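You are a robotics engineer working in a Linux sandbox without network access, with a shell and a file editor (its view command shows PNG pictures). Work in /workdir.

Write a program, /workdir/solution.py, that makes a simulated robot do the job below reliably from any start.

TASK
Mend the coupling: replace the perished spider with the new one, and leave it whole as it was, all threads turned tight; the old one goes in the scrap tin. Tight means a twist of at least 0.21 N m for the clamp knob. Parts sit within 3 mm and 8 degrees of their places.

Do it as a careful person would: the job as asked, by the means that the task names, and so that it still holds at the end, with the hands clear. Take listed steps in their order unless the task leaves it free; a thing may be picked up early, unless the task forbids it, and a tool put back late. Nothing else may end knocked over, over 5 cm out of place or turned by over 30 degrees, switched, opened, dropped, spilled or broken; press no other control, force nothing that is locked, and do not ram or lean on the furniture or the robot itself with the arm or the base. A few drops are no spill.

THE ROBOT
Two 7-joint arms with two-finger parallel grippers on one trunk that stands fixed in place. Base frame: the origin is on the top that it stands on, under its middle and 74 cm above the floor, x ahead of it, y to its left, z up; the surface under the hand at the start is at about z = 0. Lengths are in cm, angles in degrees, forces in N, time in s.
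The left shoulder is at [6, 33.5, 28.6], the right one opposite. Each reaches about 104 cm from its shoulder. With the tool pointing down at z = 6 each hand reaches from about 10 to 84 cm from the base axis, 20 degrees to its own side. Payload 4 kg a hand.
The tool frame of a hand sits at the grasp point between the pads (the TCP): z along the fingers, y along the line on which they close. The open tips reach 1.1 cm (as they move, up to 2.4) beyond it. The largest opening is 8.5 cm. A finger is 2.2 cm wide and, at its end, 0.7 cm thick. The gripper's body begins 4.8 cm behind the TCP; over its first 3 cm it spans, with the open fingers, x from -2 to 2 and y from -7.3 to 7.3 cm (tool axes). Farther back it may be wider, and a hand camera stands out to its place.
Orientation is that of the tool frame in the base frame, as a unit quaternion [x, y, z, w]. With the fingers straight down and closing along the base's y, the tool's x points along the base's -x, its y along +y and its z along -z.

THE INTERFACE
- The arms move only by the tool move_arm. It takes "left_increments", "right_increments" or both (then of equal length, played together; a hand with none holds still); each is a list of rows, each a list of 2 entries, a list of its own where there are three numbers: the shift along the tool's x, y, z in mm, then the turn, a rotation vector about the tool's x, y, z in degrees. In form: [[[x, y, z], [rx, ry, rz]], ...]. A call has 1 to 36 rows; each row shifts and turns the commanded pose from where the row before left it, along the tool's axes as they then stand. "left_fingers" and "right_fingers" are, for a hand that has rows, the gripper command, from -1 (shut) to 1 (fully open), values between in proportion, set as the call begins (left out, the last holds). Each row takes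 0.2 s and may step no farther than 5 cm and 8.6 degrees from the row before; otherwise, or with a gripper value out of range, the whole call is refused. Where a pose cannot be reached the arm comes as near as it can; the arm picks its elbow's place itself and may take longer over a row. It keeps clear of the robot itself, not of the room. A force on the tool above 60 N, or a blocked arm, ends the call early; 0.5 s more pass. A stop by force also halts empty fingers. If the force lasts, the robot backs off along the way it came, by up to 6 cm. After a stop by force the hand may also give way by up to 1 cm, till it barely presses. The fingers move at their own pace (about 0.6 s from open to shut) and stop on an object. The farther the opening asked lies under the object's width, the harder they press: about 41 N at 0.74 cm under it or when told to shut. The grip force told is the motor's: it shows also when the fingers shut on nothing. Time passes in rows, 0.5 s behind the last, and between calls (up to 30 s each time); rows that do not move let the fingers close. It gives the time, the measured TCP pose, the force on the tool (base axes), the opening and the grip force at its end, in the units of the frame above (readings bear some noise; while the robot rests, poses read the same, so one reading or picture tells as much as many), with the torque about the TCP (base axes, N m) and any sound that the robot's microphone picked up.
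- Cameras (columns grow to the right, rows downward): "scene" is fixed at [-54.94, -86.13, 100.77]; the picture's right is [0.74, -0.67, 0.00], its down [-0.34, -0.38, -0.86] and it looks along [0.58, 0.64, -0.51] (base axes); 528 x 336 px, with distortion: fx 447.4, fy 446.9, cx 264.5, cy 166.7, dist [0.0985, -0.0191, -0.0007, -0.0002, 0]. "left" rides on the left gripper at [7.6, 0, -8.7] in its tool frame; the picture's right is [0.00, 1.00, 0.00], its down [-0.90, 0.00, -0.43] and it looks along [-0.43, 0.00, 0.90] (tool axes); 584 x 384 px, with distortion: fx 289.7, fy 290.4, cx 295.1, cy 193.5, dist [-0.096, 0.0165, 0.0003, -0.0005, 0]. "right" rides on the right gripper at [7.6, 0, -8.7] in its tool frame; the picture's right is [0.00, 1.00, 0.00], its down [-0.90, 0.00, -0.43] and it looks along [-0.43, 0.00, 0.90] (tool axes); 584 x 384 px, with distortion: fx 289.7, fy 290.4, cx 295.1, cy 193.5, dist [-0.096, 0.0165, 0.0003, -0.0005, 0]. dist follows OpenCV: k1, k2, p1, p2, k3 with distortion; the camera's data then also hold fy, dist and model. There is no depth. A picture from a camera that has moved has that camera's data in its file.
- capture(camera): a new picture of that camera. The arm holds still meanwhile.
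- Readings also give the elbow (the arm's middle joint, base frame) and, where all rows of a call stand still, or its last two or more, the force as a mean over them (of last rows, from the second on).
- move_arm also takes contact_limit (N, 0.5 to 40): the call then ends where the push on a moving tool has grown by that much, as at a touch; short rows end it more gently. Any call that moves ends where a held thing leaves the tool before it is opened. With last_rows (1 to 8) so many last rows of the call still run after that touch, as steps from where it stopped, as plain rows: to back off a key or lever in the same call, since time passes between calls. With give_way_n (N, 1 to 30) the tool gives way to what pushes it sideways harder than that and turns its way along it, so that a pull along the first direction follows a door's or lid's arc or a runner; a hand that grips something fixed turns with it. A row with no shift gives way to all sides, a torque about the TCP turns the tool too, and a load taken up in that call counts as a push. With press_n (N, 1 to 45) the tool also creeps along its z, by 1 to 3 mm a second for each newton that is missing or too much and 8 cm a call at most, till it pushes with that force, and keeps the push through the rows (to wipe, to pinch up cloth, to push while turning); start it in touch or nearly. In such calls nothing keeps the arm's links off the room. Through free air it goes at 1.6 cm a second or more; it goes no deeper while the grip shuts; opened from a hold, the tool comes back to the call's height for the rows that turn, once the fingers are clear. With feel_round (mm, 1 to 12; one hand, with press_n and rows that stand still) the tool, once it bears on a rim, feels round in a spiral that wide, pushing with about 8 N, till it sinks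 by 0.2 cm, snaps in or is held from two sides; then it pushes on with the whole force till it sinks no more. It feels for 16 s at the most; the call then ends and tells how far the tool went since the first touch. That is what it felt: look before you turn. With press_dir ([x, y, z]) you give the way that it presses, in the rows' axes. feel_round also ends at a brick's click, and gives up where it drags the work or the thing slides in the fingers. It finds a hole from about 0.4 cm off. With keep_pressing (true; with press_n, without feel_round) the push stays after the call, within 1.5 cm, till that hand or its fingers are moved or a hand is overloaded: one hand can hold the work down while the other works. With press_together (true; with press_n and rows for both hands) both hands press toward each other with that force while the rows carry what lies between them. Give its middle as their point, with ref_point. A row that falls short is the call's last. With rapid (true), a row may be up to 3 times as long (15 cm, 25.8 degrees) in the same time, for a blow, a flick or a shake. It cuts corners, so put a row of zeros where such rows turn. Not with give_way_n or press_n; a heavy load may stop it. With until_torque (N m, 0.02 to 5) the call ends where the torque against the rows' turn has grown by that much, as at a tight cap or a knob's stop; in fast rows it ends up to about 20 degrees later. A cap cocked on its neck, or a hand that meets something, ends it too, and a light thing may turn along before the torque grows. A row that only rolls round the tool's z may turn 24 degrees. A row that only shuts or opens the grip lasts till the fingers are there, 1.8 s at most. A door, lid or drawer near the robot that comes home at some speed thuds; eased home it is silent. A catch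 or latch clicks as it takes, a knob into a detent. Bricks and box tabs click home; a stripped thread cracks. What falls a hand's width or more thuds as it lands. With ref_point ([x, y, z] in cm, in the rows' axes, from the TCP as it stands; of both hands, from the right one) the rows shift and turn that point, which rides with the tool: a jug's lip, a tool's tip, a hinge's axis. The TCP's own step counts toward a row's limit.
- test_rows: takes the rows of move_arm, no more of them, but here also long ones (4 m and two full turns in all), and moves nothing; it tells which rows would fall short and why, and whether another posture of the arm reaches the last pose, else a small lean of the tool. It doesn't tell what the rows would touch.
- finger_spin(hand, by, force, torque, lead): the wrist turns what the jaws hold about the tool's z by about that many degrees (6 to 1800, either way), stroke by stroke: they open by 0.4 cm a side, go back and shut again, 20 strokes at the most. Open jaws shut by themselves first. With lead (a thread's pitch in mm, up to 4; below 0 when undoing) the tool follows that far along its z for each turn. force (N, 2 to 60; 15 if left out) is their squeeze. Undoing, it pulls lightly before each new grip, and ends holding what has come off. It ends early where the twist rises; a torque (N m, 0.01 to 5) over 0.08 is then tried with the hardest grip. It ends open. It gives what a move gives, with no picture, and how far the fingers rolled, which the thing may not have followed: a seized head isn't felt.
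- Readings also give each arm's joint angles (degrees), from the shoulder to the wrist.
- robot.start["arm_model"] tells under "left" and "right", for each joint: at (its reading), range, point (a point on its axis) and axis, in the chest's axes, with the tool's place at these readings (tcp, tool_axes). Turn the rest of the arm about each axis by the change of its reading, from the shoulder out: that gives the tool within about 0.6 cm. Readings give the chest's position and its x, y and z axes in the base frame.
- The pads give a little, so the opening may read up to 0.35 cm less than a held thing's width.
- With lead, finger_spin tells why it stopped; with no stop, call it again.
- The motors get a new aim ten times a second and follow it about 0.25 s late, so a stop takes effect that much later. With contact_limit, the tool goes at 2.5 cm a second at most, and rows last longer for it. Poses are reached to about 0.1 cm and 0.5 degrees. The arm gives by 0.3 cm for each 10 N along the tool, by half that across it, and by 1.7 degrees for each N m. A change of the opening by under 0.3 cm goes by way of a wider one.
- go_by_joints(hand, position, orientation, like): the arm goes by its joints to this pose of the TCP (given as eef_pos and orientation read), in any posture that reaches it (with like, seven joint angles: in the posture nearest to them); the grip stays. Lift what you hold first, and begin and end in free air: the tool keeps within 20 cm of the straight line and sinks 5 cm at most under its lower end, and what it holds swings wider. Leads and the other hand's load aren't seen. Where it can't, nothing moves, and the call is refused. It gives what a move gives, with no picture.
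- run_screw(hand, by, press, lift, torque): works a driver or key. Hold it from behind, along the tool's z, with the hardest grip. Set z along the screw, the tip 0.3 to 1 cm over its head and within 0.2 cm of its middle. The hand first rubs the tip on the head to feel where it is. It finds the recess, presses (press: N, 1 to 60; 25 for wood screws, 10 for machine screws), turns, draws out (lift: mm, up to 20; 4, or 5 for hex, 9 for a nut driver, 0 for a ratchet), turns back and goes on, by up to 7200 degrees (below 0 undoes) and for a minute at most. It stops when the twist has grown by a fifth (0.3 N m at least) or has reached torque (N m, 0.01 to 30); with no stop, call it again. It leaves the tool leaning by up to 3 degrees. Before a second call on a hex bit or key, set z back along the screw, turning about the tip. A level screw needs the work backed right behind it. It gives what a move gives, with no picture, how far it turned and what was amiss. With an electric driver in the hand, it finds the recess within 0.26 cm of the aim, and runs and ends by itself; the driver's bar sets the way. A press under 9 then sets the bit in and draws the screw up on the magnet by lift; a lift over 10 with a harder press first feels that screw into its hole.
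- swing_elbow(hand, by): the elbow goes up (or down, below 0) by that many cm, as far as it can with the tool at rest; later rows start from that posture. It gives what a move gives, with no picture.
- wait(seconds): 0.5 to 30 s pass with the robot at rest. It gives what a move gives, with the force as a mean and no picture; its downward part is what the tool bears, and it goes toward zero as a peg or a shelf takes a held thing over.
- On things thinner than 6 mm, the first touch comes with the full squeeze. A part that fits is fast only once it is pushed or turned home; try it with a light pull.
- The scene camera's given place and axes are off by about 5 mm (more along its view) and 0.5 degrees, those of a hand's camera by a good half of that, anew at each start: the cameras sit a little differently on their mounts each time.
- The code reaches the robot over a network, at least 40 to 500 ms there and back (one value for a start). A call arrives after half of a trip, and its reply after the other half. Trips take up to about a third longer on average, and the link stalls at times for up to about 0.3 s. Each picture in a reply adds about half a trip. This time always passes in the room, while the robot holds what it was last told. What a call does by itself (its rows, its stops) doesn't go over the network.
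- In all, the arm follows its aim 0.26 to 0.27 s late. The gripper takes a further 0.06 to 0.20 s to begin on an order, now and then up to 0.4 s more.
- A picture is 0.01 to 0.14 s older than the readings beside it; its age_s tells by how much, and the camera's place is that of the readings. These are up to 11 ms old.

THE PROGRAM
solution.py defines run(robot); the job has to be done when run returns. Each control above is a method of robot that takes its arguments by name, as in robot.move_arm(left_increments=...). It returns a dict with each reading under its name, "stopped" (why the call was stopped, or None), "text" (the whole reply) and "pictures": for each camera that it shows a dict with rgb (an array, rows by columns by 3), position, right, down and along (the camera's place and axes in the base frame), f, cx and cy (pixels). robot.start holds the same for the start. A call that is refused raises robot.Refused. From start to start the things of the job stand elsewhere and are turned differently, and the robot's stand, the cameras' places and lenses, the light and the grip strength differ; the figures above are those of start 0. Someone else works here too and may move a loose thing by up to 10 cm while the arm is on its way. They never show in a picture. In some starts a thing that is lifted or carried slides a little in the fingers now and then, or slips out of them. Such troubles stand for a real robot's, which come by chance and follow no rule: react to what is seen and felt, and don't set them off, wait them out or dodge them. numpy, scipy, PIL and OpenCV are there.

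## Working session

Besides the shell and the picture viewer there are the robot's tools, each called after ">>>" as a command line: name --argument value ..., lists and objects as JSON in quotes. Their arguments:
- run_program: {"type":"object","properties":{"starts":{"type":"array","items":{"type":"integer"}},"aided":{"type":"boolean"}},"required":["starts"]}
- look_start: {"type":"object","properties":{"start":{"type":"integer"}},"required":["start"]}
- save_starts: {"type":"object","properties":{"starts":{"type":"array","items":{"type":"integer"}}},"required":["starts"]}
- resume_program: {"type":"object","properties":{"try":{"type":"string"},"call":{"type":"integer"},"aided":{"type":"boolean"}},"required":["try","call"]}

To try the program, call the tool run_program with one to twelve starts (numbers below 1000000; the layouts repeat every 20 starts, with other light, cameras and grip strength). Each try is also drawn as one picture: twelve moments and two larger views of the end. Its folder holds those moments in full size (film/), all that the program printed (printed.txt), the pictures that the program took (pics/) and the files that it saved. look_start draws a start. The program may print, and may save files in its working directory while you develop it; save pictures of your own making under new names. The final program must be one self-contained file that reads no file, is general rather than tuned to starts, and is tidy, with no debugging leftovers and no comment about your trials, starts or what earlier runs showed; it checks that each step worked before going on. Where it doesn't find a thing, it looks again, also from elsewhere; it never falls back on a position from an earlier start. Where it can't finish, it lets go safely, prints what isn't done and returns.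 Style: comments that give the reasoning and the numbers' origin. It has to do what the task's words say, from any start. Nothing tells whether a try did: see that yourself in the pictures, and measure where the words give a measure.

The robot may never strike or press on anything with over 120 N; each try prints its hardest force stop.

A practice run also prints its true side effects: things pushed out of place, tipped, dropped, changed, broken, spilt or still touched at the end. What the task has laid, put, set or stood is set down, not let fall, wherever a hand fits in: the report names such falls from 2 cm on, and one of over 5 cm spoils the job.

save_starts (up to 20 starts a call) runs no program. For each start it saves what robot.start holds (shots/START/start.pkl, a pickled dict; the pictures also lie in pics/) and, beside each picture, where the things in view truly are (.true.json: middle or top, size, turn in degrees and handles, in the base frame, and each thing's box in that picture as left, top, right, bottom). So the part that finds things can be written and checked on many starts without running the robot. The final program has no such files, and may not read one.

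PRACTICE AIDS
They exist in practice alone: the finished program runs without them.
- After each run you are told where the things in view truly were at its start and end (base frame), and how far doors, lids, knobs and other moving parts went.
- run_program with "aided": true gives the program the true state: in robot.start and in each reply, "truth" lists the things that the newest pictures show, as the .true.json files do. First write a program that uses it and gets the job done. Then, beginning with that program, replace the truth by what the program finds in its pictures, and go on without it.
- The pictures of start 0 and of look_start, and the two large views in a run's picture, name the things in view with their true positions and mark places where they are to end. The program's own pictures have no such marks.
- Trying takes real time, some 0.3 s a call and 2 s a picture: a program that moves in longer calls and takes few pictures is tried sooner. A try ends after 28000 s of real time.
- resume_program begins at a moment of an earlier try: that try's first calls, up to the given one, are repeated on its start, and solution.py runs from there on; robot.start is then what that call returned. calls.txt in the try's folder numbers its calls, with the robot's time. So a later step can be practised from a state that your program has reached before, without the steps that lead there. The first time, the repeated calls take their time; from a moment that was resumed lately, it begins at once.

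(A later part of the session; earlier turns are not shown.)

```bash
cd /workdir; ls; wc -l src/*.py; cat mk.sh; cat dev/lg.sh; cat dev/ed.py; cat dev/h.py; cat dev/wrap.py
```

```text
__pycache__
dev
mk.sh
pics
runs
shots
solution.py
src
start0
tmp
   82 src/a_base.py
  105 src/b_view.py
   89 src/c_pump.py
  223 src/d_shape.py
  102 src/e_parts.py
  170 src/f_hand.py
  162 src/g_bench.py
  481 src/h_job.py
 1414 total
#!/bin/bash
# mk.sh [extra files]: builds solution.py
cd /workdir; cat src/*.py "$@" > solution.py; python3 dev/chk.py solution.py | grep UNDEF | grep -v "in top"; python3 -m py_compile solution.py; wc -l solution.py
#!/bin/bash
# lg.sh run from to [m]: log without (or with) the moves
awk -v a=$2 -v b=$3 '$1>=a && $1<=b' /workdir/runs/$1/log.txt | { [ -n "$4" ] && cat || grep -v "^ *[0-9.]* *[0-9]* *\. [lr]"; } | grep -v "> approach\|> wind_up\|> locate\|> still_there\|> check_grip\|> follow_pump\|= adjust\|> look_at\|> lift" | sed 's/  */ /g; s/ cpu [0-9.]*$//; s/stopped in row \([0-9]*\) ([a-z]* hand)/STOP\1/; s/the force on the tool changed.*/force/; s/ guesses -> / /' | cut -c1-${W:-175}
def sub(f, a, b):
    s = open(f).read()
    assert s.count(a) == 1, (f, s.count(a), a[:60])
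    open(f, 'w').write(s.replace(a, b))
def between(f, start, end, new):
    s = open(f).read()
    assert s.count(start) == 1, (f, s.count(start), start)
    i = s.index(start); j = s.index(end, i + 1) if end else len(s)
    open(f, 'w').write(s[:i] + new + s[j:])
A, B, C, D, E, F, G, H = ['src/' + n + '.py' for n in 'a_base b_view c_pump d_shape e_parts f_hand g_bench h_job'.split()]
W = 'dev/wrap.py'
import sys,os,pickle,glob,time
os.chdir('/workdir')
for f in sorted(glob.glob('src/[a-h]_*.py')): exec(compile(open(f).read(),f,'exec'))
np.set_printoptions(precision=3,suppress=True,linewidth=200)
def nominal(d):
    p=d['pic']; cam=frame(p['position'],np.stack([p['right'],p['down'],p['along']],1))
    U,_,V=np.linalg.svd(cam[:3,:3]); cam[:3,:3]=U@V
    return inverse(frame(d['p'],d['R']))@cam
def loadv(f,mount=None,bal=1.0):
    d=pickle.load(open(f,'rb'))
    v=View(d['pic'],frame(d['p'],d['R']),nominal(d) if mount is None else mount,d['w'],bal); v.truth={t['name']:t for t in d['truth'] or []}; v.name=f[5:-4]; v.mount=nominal(d) if mount is None else mount
    return v
def tile(ims,cols,out):
    ims=list(ims)
    while len(ims)%cols: ims.append(np.zeros_like(ims[0]))
    cv2.imwrite(out,np.vstack([np.hstack(ims[i:i+cols]) for i in range(0,len(ims),cols)]))
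def draw(v,part,pose,half=None,text='',n=300):
    half=(half or part.shape.radius*1.3)*v.pixels_per_cm(pose[:3,3]); c=v.project(pose[:3,3]); k=n/2/half
    M=np.array([[k,0,n/2-k*c[0]],[0,k,n/2-k*c[1]]]); im=cv2.warpAffine(v.rgb[:,:,::-1].copy(),M,(n,n),flags=cv2.INTER_CUBIC); im=np.clip(im,0,255).astype(np.uint8)
    _,px,_,outer=part.shape.edges(pose,v)
    for q,o in zip(px@M[:,:2].T+M[:,2],outer): cv2.circle(im,tuple((q*16).round().astype(int)),16,(255,255,0) if o else (255,0,255),-1,cv2.LINE_AA,4)
    cv2.putText(im,v.name[4:].replace('start','')+' '+text,(3,12),0,0.42,(0,255,255),1); return im
def calib(files,knobs):
    vs=[loadv(f) for f in files]; mount=vs[0].mount; pump=find_pump(vs[0]); m0=mount; p0=pump
    for within in (1.6,0.6):
        for v in vs: v.camera=v.tool@mount; v.__dict__.pop('open_sight',None)
        obs=[(v,*s) for v,k in zip(vs,knobs) for s in sight_bolts(v,pump,within)+(sight_knob(v,pump) if k else [])]
        pump,mount,miss=adjust(obs,p0,m0,np.array([3,3,5,.4,.4,.4,.4,.4,.4]))
    return pump,mount,miss,obs,m0
MOUNTS=pickle.load(open('tmp/mounts.pkl','rb'))
def lv(f):
    if not f.endswith('.pkl'): f='runs/'+f+'.pkl'
    d=os.path.dirname(f); key=d
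    if key not in BAL:
        v=loadv(d+'/'+surv(d)+'.pkl',MOUNTS[d]); BAL[key]=white_balance(v,frame(at(v.truth['oil pump']['centre'],1.4)))
    return loadv(f,MOUNTS[d],BAL[key])
BAL={}
def surv(d): return 's0' if '008' in d else ('sr' if d[-2:] in('28','34') else 'sl')
R8=sorted(glob.glob('runs/008*')); R10=sorted(glob.glob('runs/010*'))
def tpose(v,part,dyaw=0):
    t=v.truth.get(part.name)
    return None if t is None else frame(t['centre'],turn('Z',t['yaw']+dyaw))
def vv(run, n):
    d=pickle.load(open('runs/%s/v%03d.pkl'%(run,n),'rb'))
    pic=dict(rgb=cv2.imdecode(d['png'],1),f=d['focal'][0],fy=d['focal'][1],cx=d['centre'][0],cy=d['centre'][1],dist=d['dist'])
    v=View(pic,d['tool'],d['mount'],d['opening'],d['balance']); v.truth=d['truth']; v.name='    '+run.replace('_start','s')+' v%d'%n; v.d=d
    return v
def bgr(v): return np.clip(v.rgb[:,:,::-1],0,255).astype(np.uint8).copy()


# ======================================================================= development wrapper
import time as _t, pickle as _p, builtins as _b, traceback as _tb, functools as _f
np.set_printoptions(precision=2, suppress=True, linewidth=200)
_LOG = open('log.txt', 'w')
_S = dict(clock=0, n=0, truth={}, depth=0, job=None, views=0)
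def L(*a): _b.print('%6.1f %4d ' % (_S['clock'], _S['n']) + '  ' * _S['depth'] + ' '.join(map(str, a)), file=_LOG, flush=True)
def print(*a):
    _b.print('[%.0f]' % _S['clock'], *a); L('PRINT', *a)
def _ps(p):
    if p is None: return 'None'
    return '%s yaw %.1f tilt %.1f' % (p[:3, 3], bearing(p[:3, 0]), tilt(p))
def _ts(part):
    t = _S['truth'].get(part.name)
    return '' if not t else ' TRUE %s yaw %s tilt %s' % (t.get('centre'), t['yaw'], t.get('tilt'))
class _Proxy:
    def __init__(s, robot): s.r = robot; s.start = robot.start; s.Refused = robot.Refused; s.see(robot.start)
    def see(s, r):
        for t in r.get('truth') or []: _S['truth'][t['name']] = t
    def __getattr__(s, name):
        f = getattr(s.r, name)
        def call(**kw):
            _S['n'] += 1
            try: r = f(**kw)
            except s.Refused as e:
                L('REFUSED', name, e); raise
            _S['clock'] = r.get('clock', _S['clock']); s.see(r)
            if name == 'move_arm':
                side = 'left' if 'left_increments' in kw else 'right'
                rows = np.array(kw[side + '_increments'], float)
                R = Rotation.from_quat(r[side + '_orientation']).as_matrix(); lean, yaw = lean_and_yaw(frame(axes=R))
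                L('.', side[0], len(rows), {k.replace(side + '_', ''): (round(v, 2) if isinstance(v, float) else v) for k, v in kw.items() if 'incr' not in k} or '',
                  np.array(r[side + '_eef_pos']), 'yaw %.0f' % yaw, 'lean', lean[:2].round(1), 'f', np.array(r[side + '_contact_force']), 'tz', r[side + '_ft_torque'][2],
                  'w', r[side + '_gripper_width'], 'q7 %.0f' % r[side + '_joint angles'][6], 'el', np.round(r[side + '_elbow']).astype(int), (r['stopped'] or '')[:130],
                  ' '.join(l for l in r['text'].split('\n') if 'sound' in l or 'heard' in l)[:120])
            elif name == 'test_rows':
                if 'every row is in reach' not in r['text']: L('. test', r['text'][:200].replace('\n', ' '))
            elif name != 'capture': L('.', name, kw, r.get(kw.get('hand', '') + '_elbow'), r['stopped'], r['text'][-150:].replace('\n', ' '))
            return r
        return call
def _trace(cls, name, show=None):
    f = getattr(cls, name)
    @_f.wraps(f)
    def g(*a, **k):
        L('>', name, *[x.name if isinstance(x, Part) else x for x in a[1:] if isinstance(x, (Part, str, int, float))])
        _S['depth'] += 1; t = _t.process_time()
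        try: r = f(*a, **k)
        finally: _S['depth'] -= 1
        if show: L('<', name, show(a, r), 'cpu %.1f' % (_t.process_time() - t))
        return r
    setattr(cls, name, g)
def _fn(name, show):
    f = globals()[name]
    def g(*a, **k):
        t = _t.process_time(); r = f(*a, **k); L('=', name, show(a, r), 'cpu %.1f' % (_t.process_time() - t)); return r
    globals()[name] = g
_SHOW = dict(
    locate=lambda a, r: _ps(r) + _ts(a[1]),
    still_there=lambda a, r: '%s ' % r + _ps(a[0].bench.things[a[1]]) + _ts(a[1]),
    inspect=lambda a, r: '%s ' % r + _ps(a[0].bench.things.get(a[1])) + _ts(a[1]),
    check_grip=lambda a, r: 'grip %s axis %s world %s' % (a[0].grip[:3, 3], a[0].grip[:3, 2], _ps(a[0].hand.tool @ a[0].grip)) + _ts(a[0].hand.load),
    calibrate=lambda a, r: _ps(a[0].bench.pump) + ' TRUE %s' % _S['truth'].get('oil pump', {}).get('centre'),
    follow_pump=lambda a, r: _ps(a[0].bench.pump) + ' TRUE %s' % _S['truth'].get('oil pump', {}).get('centre'),
    read_jaws=lambda a, r: a[0].jaws,
    approach=lambda a, r: '%s lean %s' % (r[:3, 3], lean_and_yaw(r)[0][:2]),
)
for _n, _v in list(vars(Job).items()):
    if callable(_v) and not _n.startswith('_') and _n not in ('route', 'steps', 'persist', 'remember', 'height_over_seat', 'let_go', 'spun', 'confirm'): _trace(Job, _n, _SHOW.get(_n))
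_fn('recognise', lambda a, r: '%s %d views %d guesses -> %s score %.2f' % (a[0].name, len(a[1]), len(a[2]), _ps(r[0]), r[1]))
_fn('adjust', lambda a, r: '%d sightings miss %.2f' % (len(a[0]), r[2]))
_look = Hand.look
def _look2(s):
    v = _look(s); _S['views'] += 1
    _p.dump(dict(png=cv2.imencode('.png', (v.rgb / s.balance).round().astype(np.uint8))[1], focal=v.focal, centre=v.centre, dist=v.dist, tool=v.tool, mount=s.mount,
                 opening=v.opening, balance=s.balance, truth=dict(_S['truth']), grip=_S['job'].grip, load=s.load and s.load.name,
                 pump=_S['job'].bench and _S['job'].bench.pump), open('v%03d.pkl' % _S['views'], 'wb'))
    L('* view', _S['views'])
    return v
Hand.look = _look2
_init = Job.__init__
def _init2(s, robot):
    _S['job'] = s; _init(s, robot)
Job.__init__ = _init2
_run = run
def run(robot):
    t = _t.process_time()
    try: _run(_Proxy(robot))
    except Exception:
        print(_tb.format_exc()[-1200:])
    print('calls', _S['n'], 'views', _S['views'], 'cpu %.0f' % (_t.process_time() - t))
```

```bash
cd /workdir; cat src/h_job.py
```

```text
# ---------------------------------------------------------------- the job

TRIES = 8  # at each step
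CRUISE = 19.5  # the TCP's least height on its way: the fingertips then pass over the whole stack
HOVER = 4.5  # over a grasp: the fingertips are then higher than any of the parts can stand
THREAD = 0.125  # the knob's pitch
STROKE = 200  # a turn of the wrist that keeps well inside its range
TIGHT = 0.36  # N m: well over the 0.21 asked, since a reading scatters by about 0.04; the pads slip at about 0.65


class Job:
    def __init__(self, robot):
        self.hands = [Hand(robot, side) for side in ("left", "right")]
        self.hand = self.bench = None
        self.grip = None  # the held part's pose in the tool's frame
        self.blocked = []  # grasps on whose way the fingers met something
        self.setbacks = 0  # at the present step
        self.jaws = None  # the heading of one of the lower hub's jaws, in the pump's frame

    def steps(self):
        return [("find the pump", self.survey),
                ("find the new spider", lambda: self.locate(NEW)),
                ("find the scrap tin", lambda: self.locate(TIN)),
                ("take off the clamp knob", lambda: self.put_aside(KNOB)),
                ("take off the pulley hub", lambda: self.put_aside(HUB)),
                ("see how the jaws stand", self.read_jaws),
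                ("put the perished spider in the scrap tin", self.scrap),
                ("fit the new spider", lambda: self.fit_on_shaft(NEW, self.jaws + 30)),
                ("fit the pulley hub", lambda: self.fit_on_shaft(HUB, self.jaws + 60)),
                ("screw the clamp knob tight", self.screw_on),
                ("check the scrap tin", lambda: self.scrapped() or self.scrap()),
                ("bring the hand clear", self.withdraw)]

    def persist(self, step, refused):
        """Each step starts from wherever its part is, so after a setback it is simply begun again."""
        for self.setbacks in range(TRIES):
            try:
                self.let_go()
                step()
                return True
            except (Setback, refused) as why:
                print(f"Trying again: {why}.")
        return False

    def let_go(self):
        """Lays down whatever the hand holds, or leaves it where it is fast."""
        hand = self.hand
        if hand and hand.load:
            if self.lift():
                self.set_down(self.bench.free_spots(hand))
            else:
                hand.release()

    def give_up(self, refused):
        """Ends with the hand empty and clear; a part for which no place is found is put down where it is."""
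        def lower():
            if self.hand.load:
                self.hand.feel(-self.hand.load.shape.bottom(self.hand.tool @ self.grip), 4)
                self.hand.release()

        for step in (self.let_go, self.let_go, lower, self.withdraw) if self.hand else ():
            with suppress(Setback, refused):
                step()

    # ------------------------------------------------------------ getting about

    def route(self, goal):
        """Up, across and down, at the least height that clears everything; None if there is none."""
        hand = self.hand
        if near(hand.tool, goal, HOVER + 1, 10) and apart(hand.tool[:3, 3], goal[:3, 3]) < 1:
            return way(hand.tool, goal)
        balls, obstacles = hand_balls(round(hand.opening, 1)), self.bench.obstacles()
        if hand.load:
            balls = np.vstack([balls, (*self.grip[:3, 3], hand.load.shape.radius)])
        for height in np.arange(max(hand.tool[2, 3], goal[2, 3], CRUISE), 46, 2):
            begin, end = (frame(at(pose[:3, 3], height), pose[:3, :3]) for pose in (hand.tool, goal))
            across = way(begin, end, hand.sweep_to(goal))
            if all(clearance(obstacles, pose, balls) > 0.5 for pose in across):
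                return way(hand.tool, begin) + across + way(end, goal)
        return None

    def approach(self, options, above, purpose):
        """Goes to that height above the cheapest of the (cost, tool pose) options that the arm can get to,
        and returns the pose."""
        hand, raised = self.hand, False
        options = [(cost + 0.04 * abs(hand.twist(tool)), tool) for cost, tool in options
                   if cost < math.inf and hand.may_reach(tool)]
        for _, tool in sorted(options, key=lambda option: option[0])[:60]:
            while route := self.route(shifted(tool, UP * above)):
                if hand.reaches(route + way(route[-1], tool)):
                    hand.go(route)
                    return tool
                if raised:
                    break
                hand.raise_elbow()
                raised = True
        raise Setback(f"no clear way to {purpose}")

    def look_at(self, place, height, twist=0):
        """A picture from over the place, or from as near to that as the arm and the surroundings allow.
        After a setback the wrist is turned a little further each time, so that no view is tried twice."""
        hand, obstacles, options = self.hand, self.bench.obstacles(), []
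        twist += wrap(23 * self.setbacks, 60)
        for back, higher, more in itertools.product((0, 5, -5, 10, -10, 20), (0, 4, 8), (0, -25, 25)):
            tool = hand.upright(at(place, height + higher) - back * heading(bearing(place - hand.shoulder)), twist + more)
            if clearance(obstacles, tool, hand_balls(WIDEST)) > 1:
                options.append((abs(back) + higher + 0.3 * abs(more), tool))
        self.approach(options, 0, "a viewpoint")
        if not hand.load and hand.opening < WIDEST - 0.3:
            hand.fingers(WIDEST)
        return hand.look()

    def withdraw(self):
        self.look_at(self.bench.shaft, 36)

    # ------------------------------------------------------------ finding things

    def survey(self):
        """Finds the pump, gives the work to the arm on its side, and calibrates that arm's camera."""
        self.hand = None

        def fly(hand, x, out, twist=0.0):
            """To a place that far out on the hand's own side, high over all that stands on the bench."""
            goal = hand.upright((x, out * hand.outward, 38), twist)
            hand.go(way(hand.tool, goal, hand.sweep_to(goal)))

        def park(hand, out):
            fly(hand, 35, out, hand.twist(hand.tool))  # with the wrist left as it is, the elbow does not swing out

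        # The hand that starts farther out has shown that there is room on its side, so it looks first.
        hands = sorted(self.hands, key=lambda hand: -abs(hand.tool[1, 3]))
        park(hands[1], 18)
        for (x, out), hand in itertools.product([(35, 30), (45, 15), (25, 20)], hands):
            fly(hand, x, out)
            view = hand.look()
            if (pump := find_pump(view)) is not None:
                break
            park(hand, 25)
        else:
            raise Setback("the pump is not in sight")
        idle = min(hands, key=lambda each: each.outward * pump[1, 3])
        park(idle, 50 - abs(pump[1, 3]))  # 14 cm past the board's end: out of the way, yet still over the bench
        if hand is idle:
            hand = next(each for each in hands if each is not idle)
            fly(hand, pump[0, 3] + 5, abs(pump[1, 3]))
            view = hand.look()
        hand.balance = hand.balance * white_balance(view, pump)
        self.hand, self.bench = hand, Bench(pump, [each.shoulder for each in hands])
        self.calibrate()

    def calibrate(self):
        """The camera's given place is up to 0.5 cm off, and the bores leave 0.1. Views of the bolts and the
        knob from two heights, with the wrist turned both ways, give its true place along with the pump's."""
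        hand, bench = self.hand, self.bench
        views = [self.look_at(bench.shaft, height, twist)
                 for height, twist in ((36, 0), (30, 90), (21, 90), (21, 0), (30, -90), (21, -90))]
        pump, mount = bench.pump, hand.mount
        for within in (1.6, 0.6):
            for view in views:
                view.camera = view.tool @ mount
            sightings = [(view, *s) for view in views for s in sight_bolts(view, pump, within) + sight_knob(view, pump)]
            if len(sightings) < 12:
                raise Setback("too little of the pump was seen")
            pump, mount, miss = adjust(sightings, bench.pump, hand.mount, np.array([3, 3, 5] + [0.4] * 6))
        if miss > 0.6:
            raise Setback("the views of the pump do not agree")
        hand.mount, self.bench = mount, Bench(pump, bench.shoulders)

    def follow_pump(self, view):
        """The pump has about 1 mm of play between its cleats."""
        sightings = [(view, *s) for s in sight_bolts(view, self.bench.pump, 0.6)]
        if len(sightings) >= 2:
            sigma = np.array([0.1, 0.1, 0.5] + [1e-6] * 6)
            self.bench.pump = adjust(sightings, self.bench.pump, self.hand.mount, sigma)[0]

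    def locate(self, part):
        """The part's pose: where it was last seen, or else where a search finds it. The search looks for its
        colour from high up, first round the hand, then takes a close look at each likely place."""
        bench = self.bench
        if part in bench.things and part not in bench.astray:
            return bench.things[part]
        for middle in [self.hand.tool[:3, 3]] + [apply(bench.pump, (0, y, 0)) for y in (0, -25, 25)]:
            for place, _ in bench.candidates(part, [self.look_at(middle, 38, twist) for twist in (-25, 25)])[:3]:
                if self.inspect(part, place):
                    return bench.things[part]
        raise Setback(f"the {part.name} is not in sight")

    def inspect(self, part, place):
        """Looks for the part near the place from two sides, in whatever way it may lie; True if it is there."""
        bench = self.bench
        views = [self.look_at(place, max(CRUISE, place[2] + 8), twist) for twist in (40, -40)]
        found = [recognise(part, views, [part.shape.resting(spot, axes, support) for axes in attitudes(part)], 0.7 * part.size)
                 for spot, support in bench.candidates(part, views)[:3] if apart(spot, place) < 13]
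        if part is not TIN and apart(place, bench.shaft) < 4:  # it may have dropped back on the shaft, at any height
            found += [recognise_near(part, views, shifted(bench.seat(part), UP * rise)) for rise in (-1.3, 0, 1.3, 2.6)]
        return bool(found) and self.remember(part, views, *max(found, key=lambda f: f[1]))

    def remember(self, part, views, pose, score):
        """Notes the pose if its score is enough. A fit's tilt is good to about 5 degrees, so a part that
        seems so nearly level is fitted again as level."""
        if score < part.sure:
            self.bench.astray.add(part)
            return False
        pose = part.normal(pose)
        if abs(pose[2, 2]) > math.cos(math.radians(6)) and part is not TIN:
            level = turn("ZX", bearing(pose[:3, 0]), 0 if pose[2, 2] > 0 else 180)
            pose = fit(part, frame(pose[:3, 3], level), views, [0.3, 0.3, 0.3, 1e-3, 1e-3, 5])[0]
        self.bench.things[part] = pose
        self.bench.astray.discard(part)
        return True

    def still_there(self, part, view):
        """Whether a new picture shows the part about where it was; its pose is brought up to date."""
        return self.remember(part, [view], *recognise_near(part, [view], self.bench.things[part]))

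    def confirm(self, part, view):
        if not self.still_there(part, view):
            raise Setback(f"the {part.name} is not where it was expected")
        return self.bench.things[part]

    def check_grip(self):
        """Measures how the part sits in the fingers, as it may slide there. Returns the picture."""
        hand, part = self.hand, self.hand.load
        view = hand.look()
        pose, score = recognise_near(part, [view], hand.tool @ self.grip)
        if score < part.sure - 0.1:
            raise Setback(f"the {part.name} is not seen well in the fingers")
        # The pads centre it and square it to themselves; what is left is a slide along them or a pivot between
        # them. A seeming pivot of less than a fit's own scatter, which is larger for a small part, is not believed.
        grip = inverse(hand.tool) @ pose
        pivoted = angle_between(grip[:3, 2], self.grip[:3, 2]) > (6 if part is KNOB else 2)
        axis = unit((grip if pivoted else self.grip)[:3, 2] * (1, 0, 1))
        first = unit(grip[:3, 0] - axis * (grip[:3, 0] @ axis))
        grip = frame(grip[:3, 3] * (1, 0, 1), np.transpose([first, np.cross(axis, first), axis]))
        pose = fit(part, hand.tool @ grip, [view], [0.3, 0.02, 0.3, 0.1, 0.4, 5], hand.tool[:3, :3])[0]
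        self.grip = inverse(hand.tool) @ pose
        return view

    # ------------------------------------------------------------ taking and laying down

    def pick(self, part):
        hand, bench = self.hand, self.bench
        pose = self.locate(part)
        for _ in range(3):
            options = [(cost + 200 * any(near(tool, bad, 1.5, 20) or near(tool @ HALF_TURN, bad, 1.5, 20) for bad in self.blocked), tool)
                       for cost, tool in grasps(bench, part, pose)]
            tool = self.approach(options, HOVER, f"take the {part.name}")
            hand.fingers(2 * part.size + SPARE)
            # Someone may have moved it meanwhile, so it is looked at once more from just above.
            planned, pose = pose, self.confirm(part, hand.look())
            turned_by = abs(wrap(bearing(pose[:3, 0]) - bearing(planned[:3, 0]), 60)) * part.legged
            if max(turned_by, angle_between(pose[:3, 2], planned[:3, 2]) / 2) < 5 and apart(pose[:3, 3], planned[:3, 3]) < 0.7:
                break
        tool = shifted(tool, pose[:3, 3] - planned[:3, 3])
        hand.go(way(hand.tool, shifted(tool, UP * (HOVER - 1))))
        if hand.feel(tool[2, 3] - hand.tool[2, 3], 4) and hand.tool[2, 3] > tool[2, 3] + 0.4:
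            self.blocked.append(tool)
            raise Setback(f"the fingers met something beside the {part.name}")
        hand.settle(tool[:3, 3])
        self.grip = inverse(hand.tool) @ bench.things.pop(part)
        hand.grip(part)
        if part is KNOB and bench.on_shaft(pose):
            self.unscrew()
        if not self.lift():
            raise Setback(f"the {part.name} does not come free")
        self.check_grip()

    def lift(self):
        """Draws the held part straight up, off the shaft or the board; False if it is held back."""
        hand = self.hand
        pose = hand.tool @ self.grip
        rise = SHAFT_TIP + 1 - hand.load.shape.bottom(pose) if self.bench.on_shaft(pose) else 3
        return not hand.feel(max(rise, 1), 12)

    def set_down(self, spots):
        """Lays the held part at one of the spots, as upright as the grip allows, and looks that it lies there."""
        hand, bench, part = self.hand, self.bench, self.hand.load
        tool = self.approach(placings(bench, part, self.grip, spots), HOVER, f"lay down the {part.name}")
        # It goes on past the reckoned height until it touches, so that it is never let fall.
        hand.feel(tool[2, 3] - 0.8 - hand.tool[2, 3], 4)
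        pose = part.normal(hand.tool @ self.grip)
        if hand.tool[2, 3] > tool[2, 3] + 1.1:
            if bench.in_tin(pose[:3, 3]):
                bench.astray.add(TIN)
            else:
                bench.felt.append(block(pose, 0, 0, 3, part.shape.bottom(pose)))
            raise Setback(f"something is in the way of the {part.name}")
        hand.release()
        hand.go(way(hand.tool, shifted(tool, UP * HOVER), stride=2))
        bench.things[part] = pose
        if tilt(pose) > 10 or not self.still_there(part, hand.look()):  # laid on its side, it settles or rolls
            bench.astray.add(part)
            self.inspect(part, pose[:3, 3])

    def put_aside(self, part):
        self.pick(part)
        self.set_down(self.bench.free_spots(self.hand))
        self.locate(part)

    def fetch(self, part):
        """Takes the part in a grip fit for the shaft; one that lies otherwise is first laid upright."""
        for _ in range(5):
            self.pick(part)
            slant = slant_in_hand(part, self.grip[:3, 2])
            if abs(slant) < (4 if part is KNOB else 28) and (part is not KNOB or abs(self.grip[0, 3]) < 0.25):
                return
            self.set_down(self.bench.free_spots(self.hand))
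        raise Setback(f"the {part.name} does not get upright")

    # ------------------------------------------------------------ taking the coupling apart

    def wind_up(self, twist):
        """Lets go of the knob, turns the wrist to this twist about the shaft, and grips it again."""
        hand = self.hand
        hand.release()
        hand.roll(hand.twist(hand.tool) - twist)
        if tilt(hand.tool) < 179:
            hand.go(way(hand.tool, hand.upright(at(self.bench.shaft, hand.tool[2, 3]), twist)))
        hand.settle(self.bench.shaft)
        hand.grip(KNOB)

    def unscrew(self):
        """Turns the knob back, stroke by stroke, until it follows a light pull. Its thread has under 6 turns."""
        for _ in range(16):
            if not self.hand.feel(0.5, 6):
                return
            self.wind_up(-STROKE / 2)
            self.hand.roll(-STROKE, THREAD)
        raise Setback("the knob does not come off")

    def read_jaws(self):
        """The lower hub's jaws fill every second gap between the old spider's legs: their tops are bright,
        while the empty gaps lie in shadow."""
        bench = self.bench
        view = self.look_at(bench.shaft, 18.5)
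        self.follow_pump(view)
        bench.things[OLD] = bench.seat(OLD)
        gap = bearing(self.confirm(OLD, view)[:3, 0]) + 30
        spots = np.array([[at(bench.shaft, JAW_TOPS) + r * heading(gap + 60 * k + a) for r in (1.7, 1.9, 2.1) for a in (-5, 0, 5)]
                          for k in range(6)])
        light = np.median(view.sample(view.smooth[..., 2], view.project(spots)), axis=1)
        self.jaws = gap + 60 * (light[1::2].sum() > light[::2].sum()) - bearing(bench.pump[:3, 0])

    def see_tin(self):
        """The tin's place, from a new look: it is loose, so it may have been moved."""
        self.still_there(TIN, self.look_at(self.locate(TIN)[:3, 3], CRUISE))
        return self.locate(TIN)[:3, 3]

    def scrapped(self):
        self.see_tin()
        self.locate(OLD)
        self.still_there(OLD, self.hand.look())
        return self.bench.in_tin(self.locate(OLD)[:3, 3])

    def scrap(self):
        self.pick(OLD)
        self.set_down([(0, self.see_tin())])
        if not self.scrapped():
            raise Setback("the perished spider lies beside the tin")

    # ------------------------------------------------------------ putting it together

    def align(self, goal):
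        """Brings the held part's bore 0.4 cm over the shaft's tip; goal() gives its pose when seated.
        Part and pump are measured in the same picture, right where it matters."""
        hand, part = self.hand, self.hand.load
        rise = UP * (SHAFT_TIP + 0.4 - BOARD - part.seat - part.bore)
        for _ in range(3):
            self.follow_pump(self.check_grip())
            tool = shifted(goal(), rise) @ inverse(self.grip)
            if apart(hand.tool[:3, 3], tool[:3, 3]) < 0.1 and near(hand.tool, tool, 0.3, 1.2):
                break
            hand.go(way(hand.tool, tool))
            hand.settle(tool[:3, 3])

    def over_shaft(self, spins, twist=0):
        """Takes the held part over the shaft at the handiest of these spins, and returns that spin."""
        hand, bench, part = self.hand, self.bench, self.hand.load
        if part.legged and self.grip[2, 2] > 0:
            self.grip = self.grip @ FLIP
        tools = [bench.seat(part, spin) @ inverse(self.grip) for spin in spins]
        costs = [room_cost(bench.obstacles(), tool, part) + 0.1 * abs(hand.twist(tool) - twist) for tool in tools]
        above = SHAFT_TIP + 1 - part.shape.bottom(bench.seat(part))
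        tool = self.approach(list(zip(costs, tools)), above, f"bring the {part.name} to the shaft")
        return next(spin for spin, option in zip(spins, tools) if option is tool)

    def height_over_seat(self):
        return (self.hand.tool @ self.grip)[2, 3] - BOARD - self.hand.load.seat

    def press(self, poses, **options):
        """Follows the poses while the held part is pressed straight down with a light 4 N."""
        return self.hand.follow(poses, press_n=4, press_dir=(-UP @ self.hand.tool[:3, :3]).tolist(), **options)

    def spun(self, angle, step):
        """The tool's poses that turn the held part about the vertical through its own middle."""
        middle = frame((self.hand.tool @ self.grip)[:3, 3])
        return [middle @ frame(axes=turn("Z", a)) @ inverse(middle) @ self.hand.tool
                for a in np.linspace(0, angle, math.ceil(abs(angle) / step) + 1)[1:]]

    def fit_on_shaft(self, part, spin):
        hand, bench = self.hand, self.bench
        self.fetch(part)
        self.over_shaft([spin + more for more in range(0, 360, part.period)])

        def goal():
            """Of the seated poses that look alike, the one nearest to the part's present heading."""
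            now = bearing((hand.tool @ self.grip)[:3, 0]) - bearing(bench.pump[:3, 0])
            return bench.seat(part, now + wrap(spin - now, part.period))

        def push(force):
            hand.feel(-self.height_over_seat() - 0.6, force)

        self.align(goal)
        push(5)
        if self.height_over_seat() > SHAFT_TIP - BOARD - part.seat - part.bore - 0.5:  # it stands on the shaft's tip
            self.press([hand.tool] * 3, feel_round=4)
        elif self.height_over_seat() > 0.25:  # it rubs on the shaft or on a jaw
            push(10)
        # Legs and jaws mesh with about 2.5 degrees of play. If it stands on the jaws, 1.3 cm too high, it is
        # turned slowly till it drops between them and the twist rises, and then eased off the flank it has met.
        for angle in (-10, 30, 35, 35, 35)[:part.period // 30 + 1]:
            if 0.7 < self.height_over_seat() < 2.0 and self.press(self.spun(angle, 1.0), until_torque=0.12):
                hand.go(self.spun(-math.copysign(2, angle), 2))
                push(10)
        if self.height_over_seat() > 0.7:
            raise Setback(f"the {part.name} does not go home")
        bench.things[part] = frame(bench.seat(part)[:3, 3], (hand.tool @ self.grip)[:3, :3])
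        hand.release()
        hand.go(way(hand.tool, shifted(hand.tool, UP * (HOVER + 1)), stride=2))
        self.check_seated(part, 0.5)

    def check_seated(self, part, tolerance):
        pose = self.confirm(part, self.hand.look())
        if not self.bench.on_shaft(pose) or tilt(pose) > 6 or pose[2, 3] > BOARD + part.seat + tolerance:
            raise Setback(f"the {part.name} is not home")

    def screw_on(self):
        hand, bench = self.hand, self.bench
        self.fetch(KNOB)
        self.over_shaft(range(0, 360, 10), STROKE / 2)
        self.align(lambda: frame(bench.seat(KNOB)[:3, 3], turn("Z", bearing((hand.tool @ self.grip)[:3, 0]))))
        # The knob is turned about its own bore under a light press; on its thread it no longer follows a pull.
        hand.feel(-1.2, 4)
        self.press(self.spun(-STROKE, 8))
        if not hand.feel(0.4, 6):
            raise Setback("the knob's thread does not catch")
        for _ in range(16):
            self.wind_up(STROKE / 2)
            if hand.roll(STROKE, THREAD, until_torque=0.1) and self.tighten():
                break
        else:
            raise Setback("the knob does not get tight")
        bench.things[KNOB] = bench.seat(KNOB)
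        hand.release()
        hand.go(way(hand.tool, shifted(hand.tool, UP * HOVER), stride=2))
        self.check_seated(KNOB, 0.35)  # it stands 0.7 higher where its thread begins

    def tighten(self):
        """Once the knob bears, each degree adds about 0.02 N m. The reading sags as soon as the hand rests,
        so it only ever tells too little: the knob goes on in steps of 2 degrees till two readings show enough."""
        twists = [0.0]
        for _ in range(24):
            self.hand.roll(2)
            twists = sorted(twists + [self.hand.torque[2]])
            if twists[-2] >= TIGHT:
                print(f"The knob is tightened to {twists[-1]:.2f} N m.")
                return True
        return False


def run(robot):
    job = Job(robot)
    steps = job.steps()
    for done, (_, step) in enumerate(steps):
        if not job.persist(step, robot.Refused):
            job.give_up(robot.Refused)
            print("Not done: " + "; ".join(name for name, _ in steps[done:]) + ".")
            return
    print("The coupling is mended.")
```

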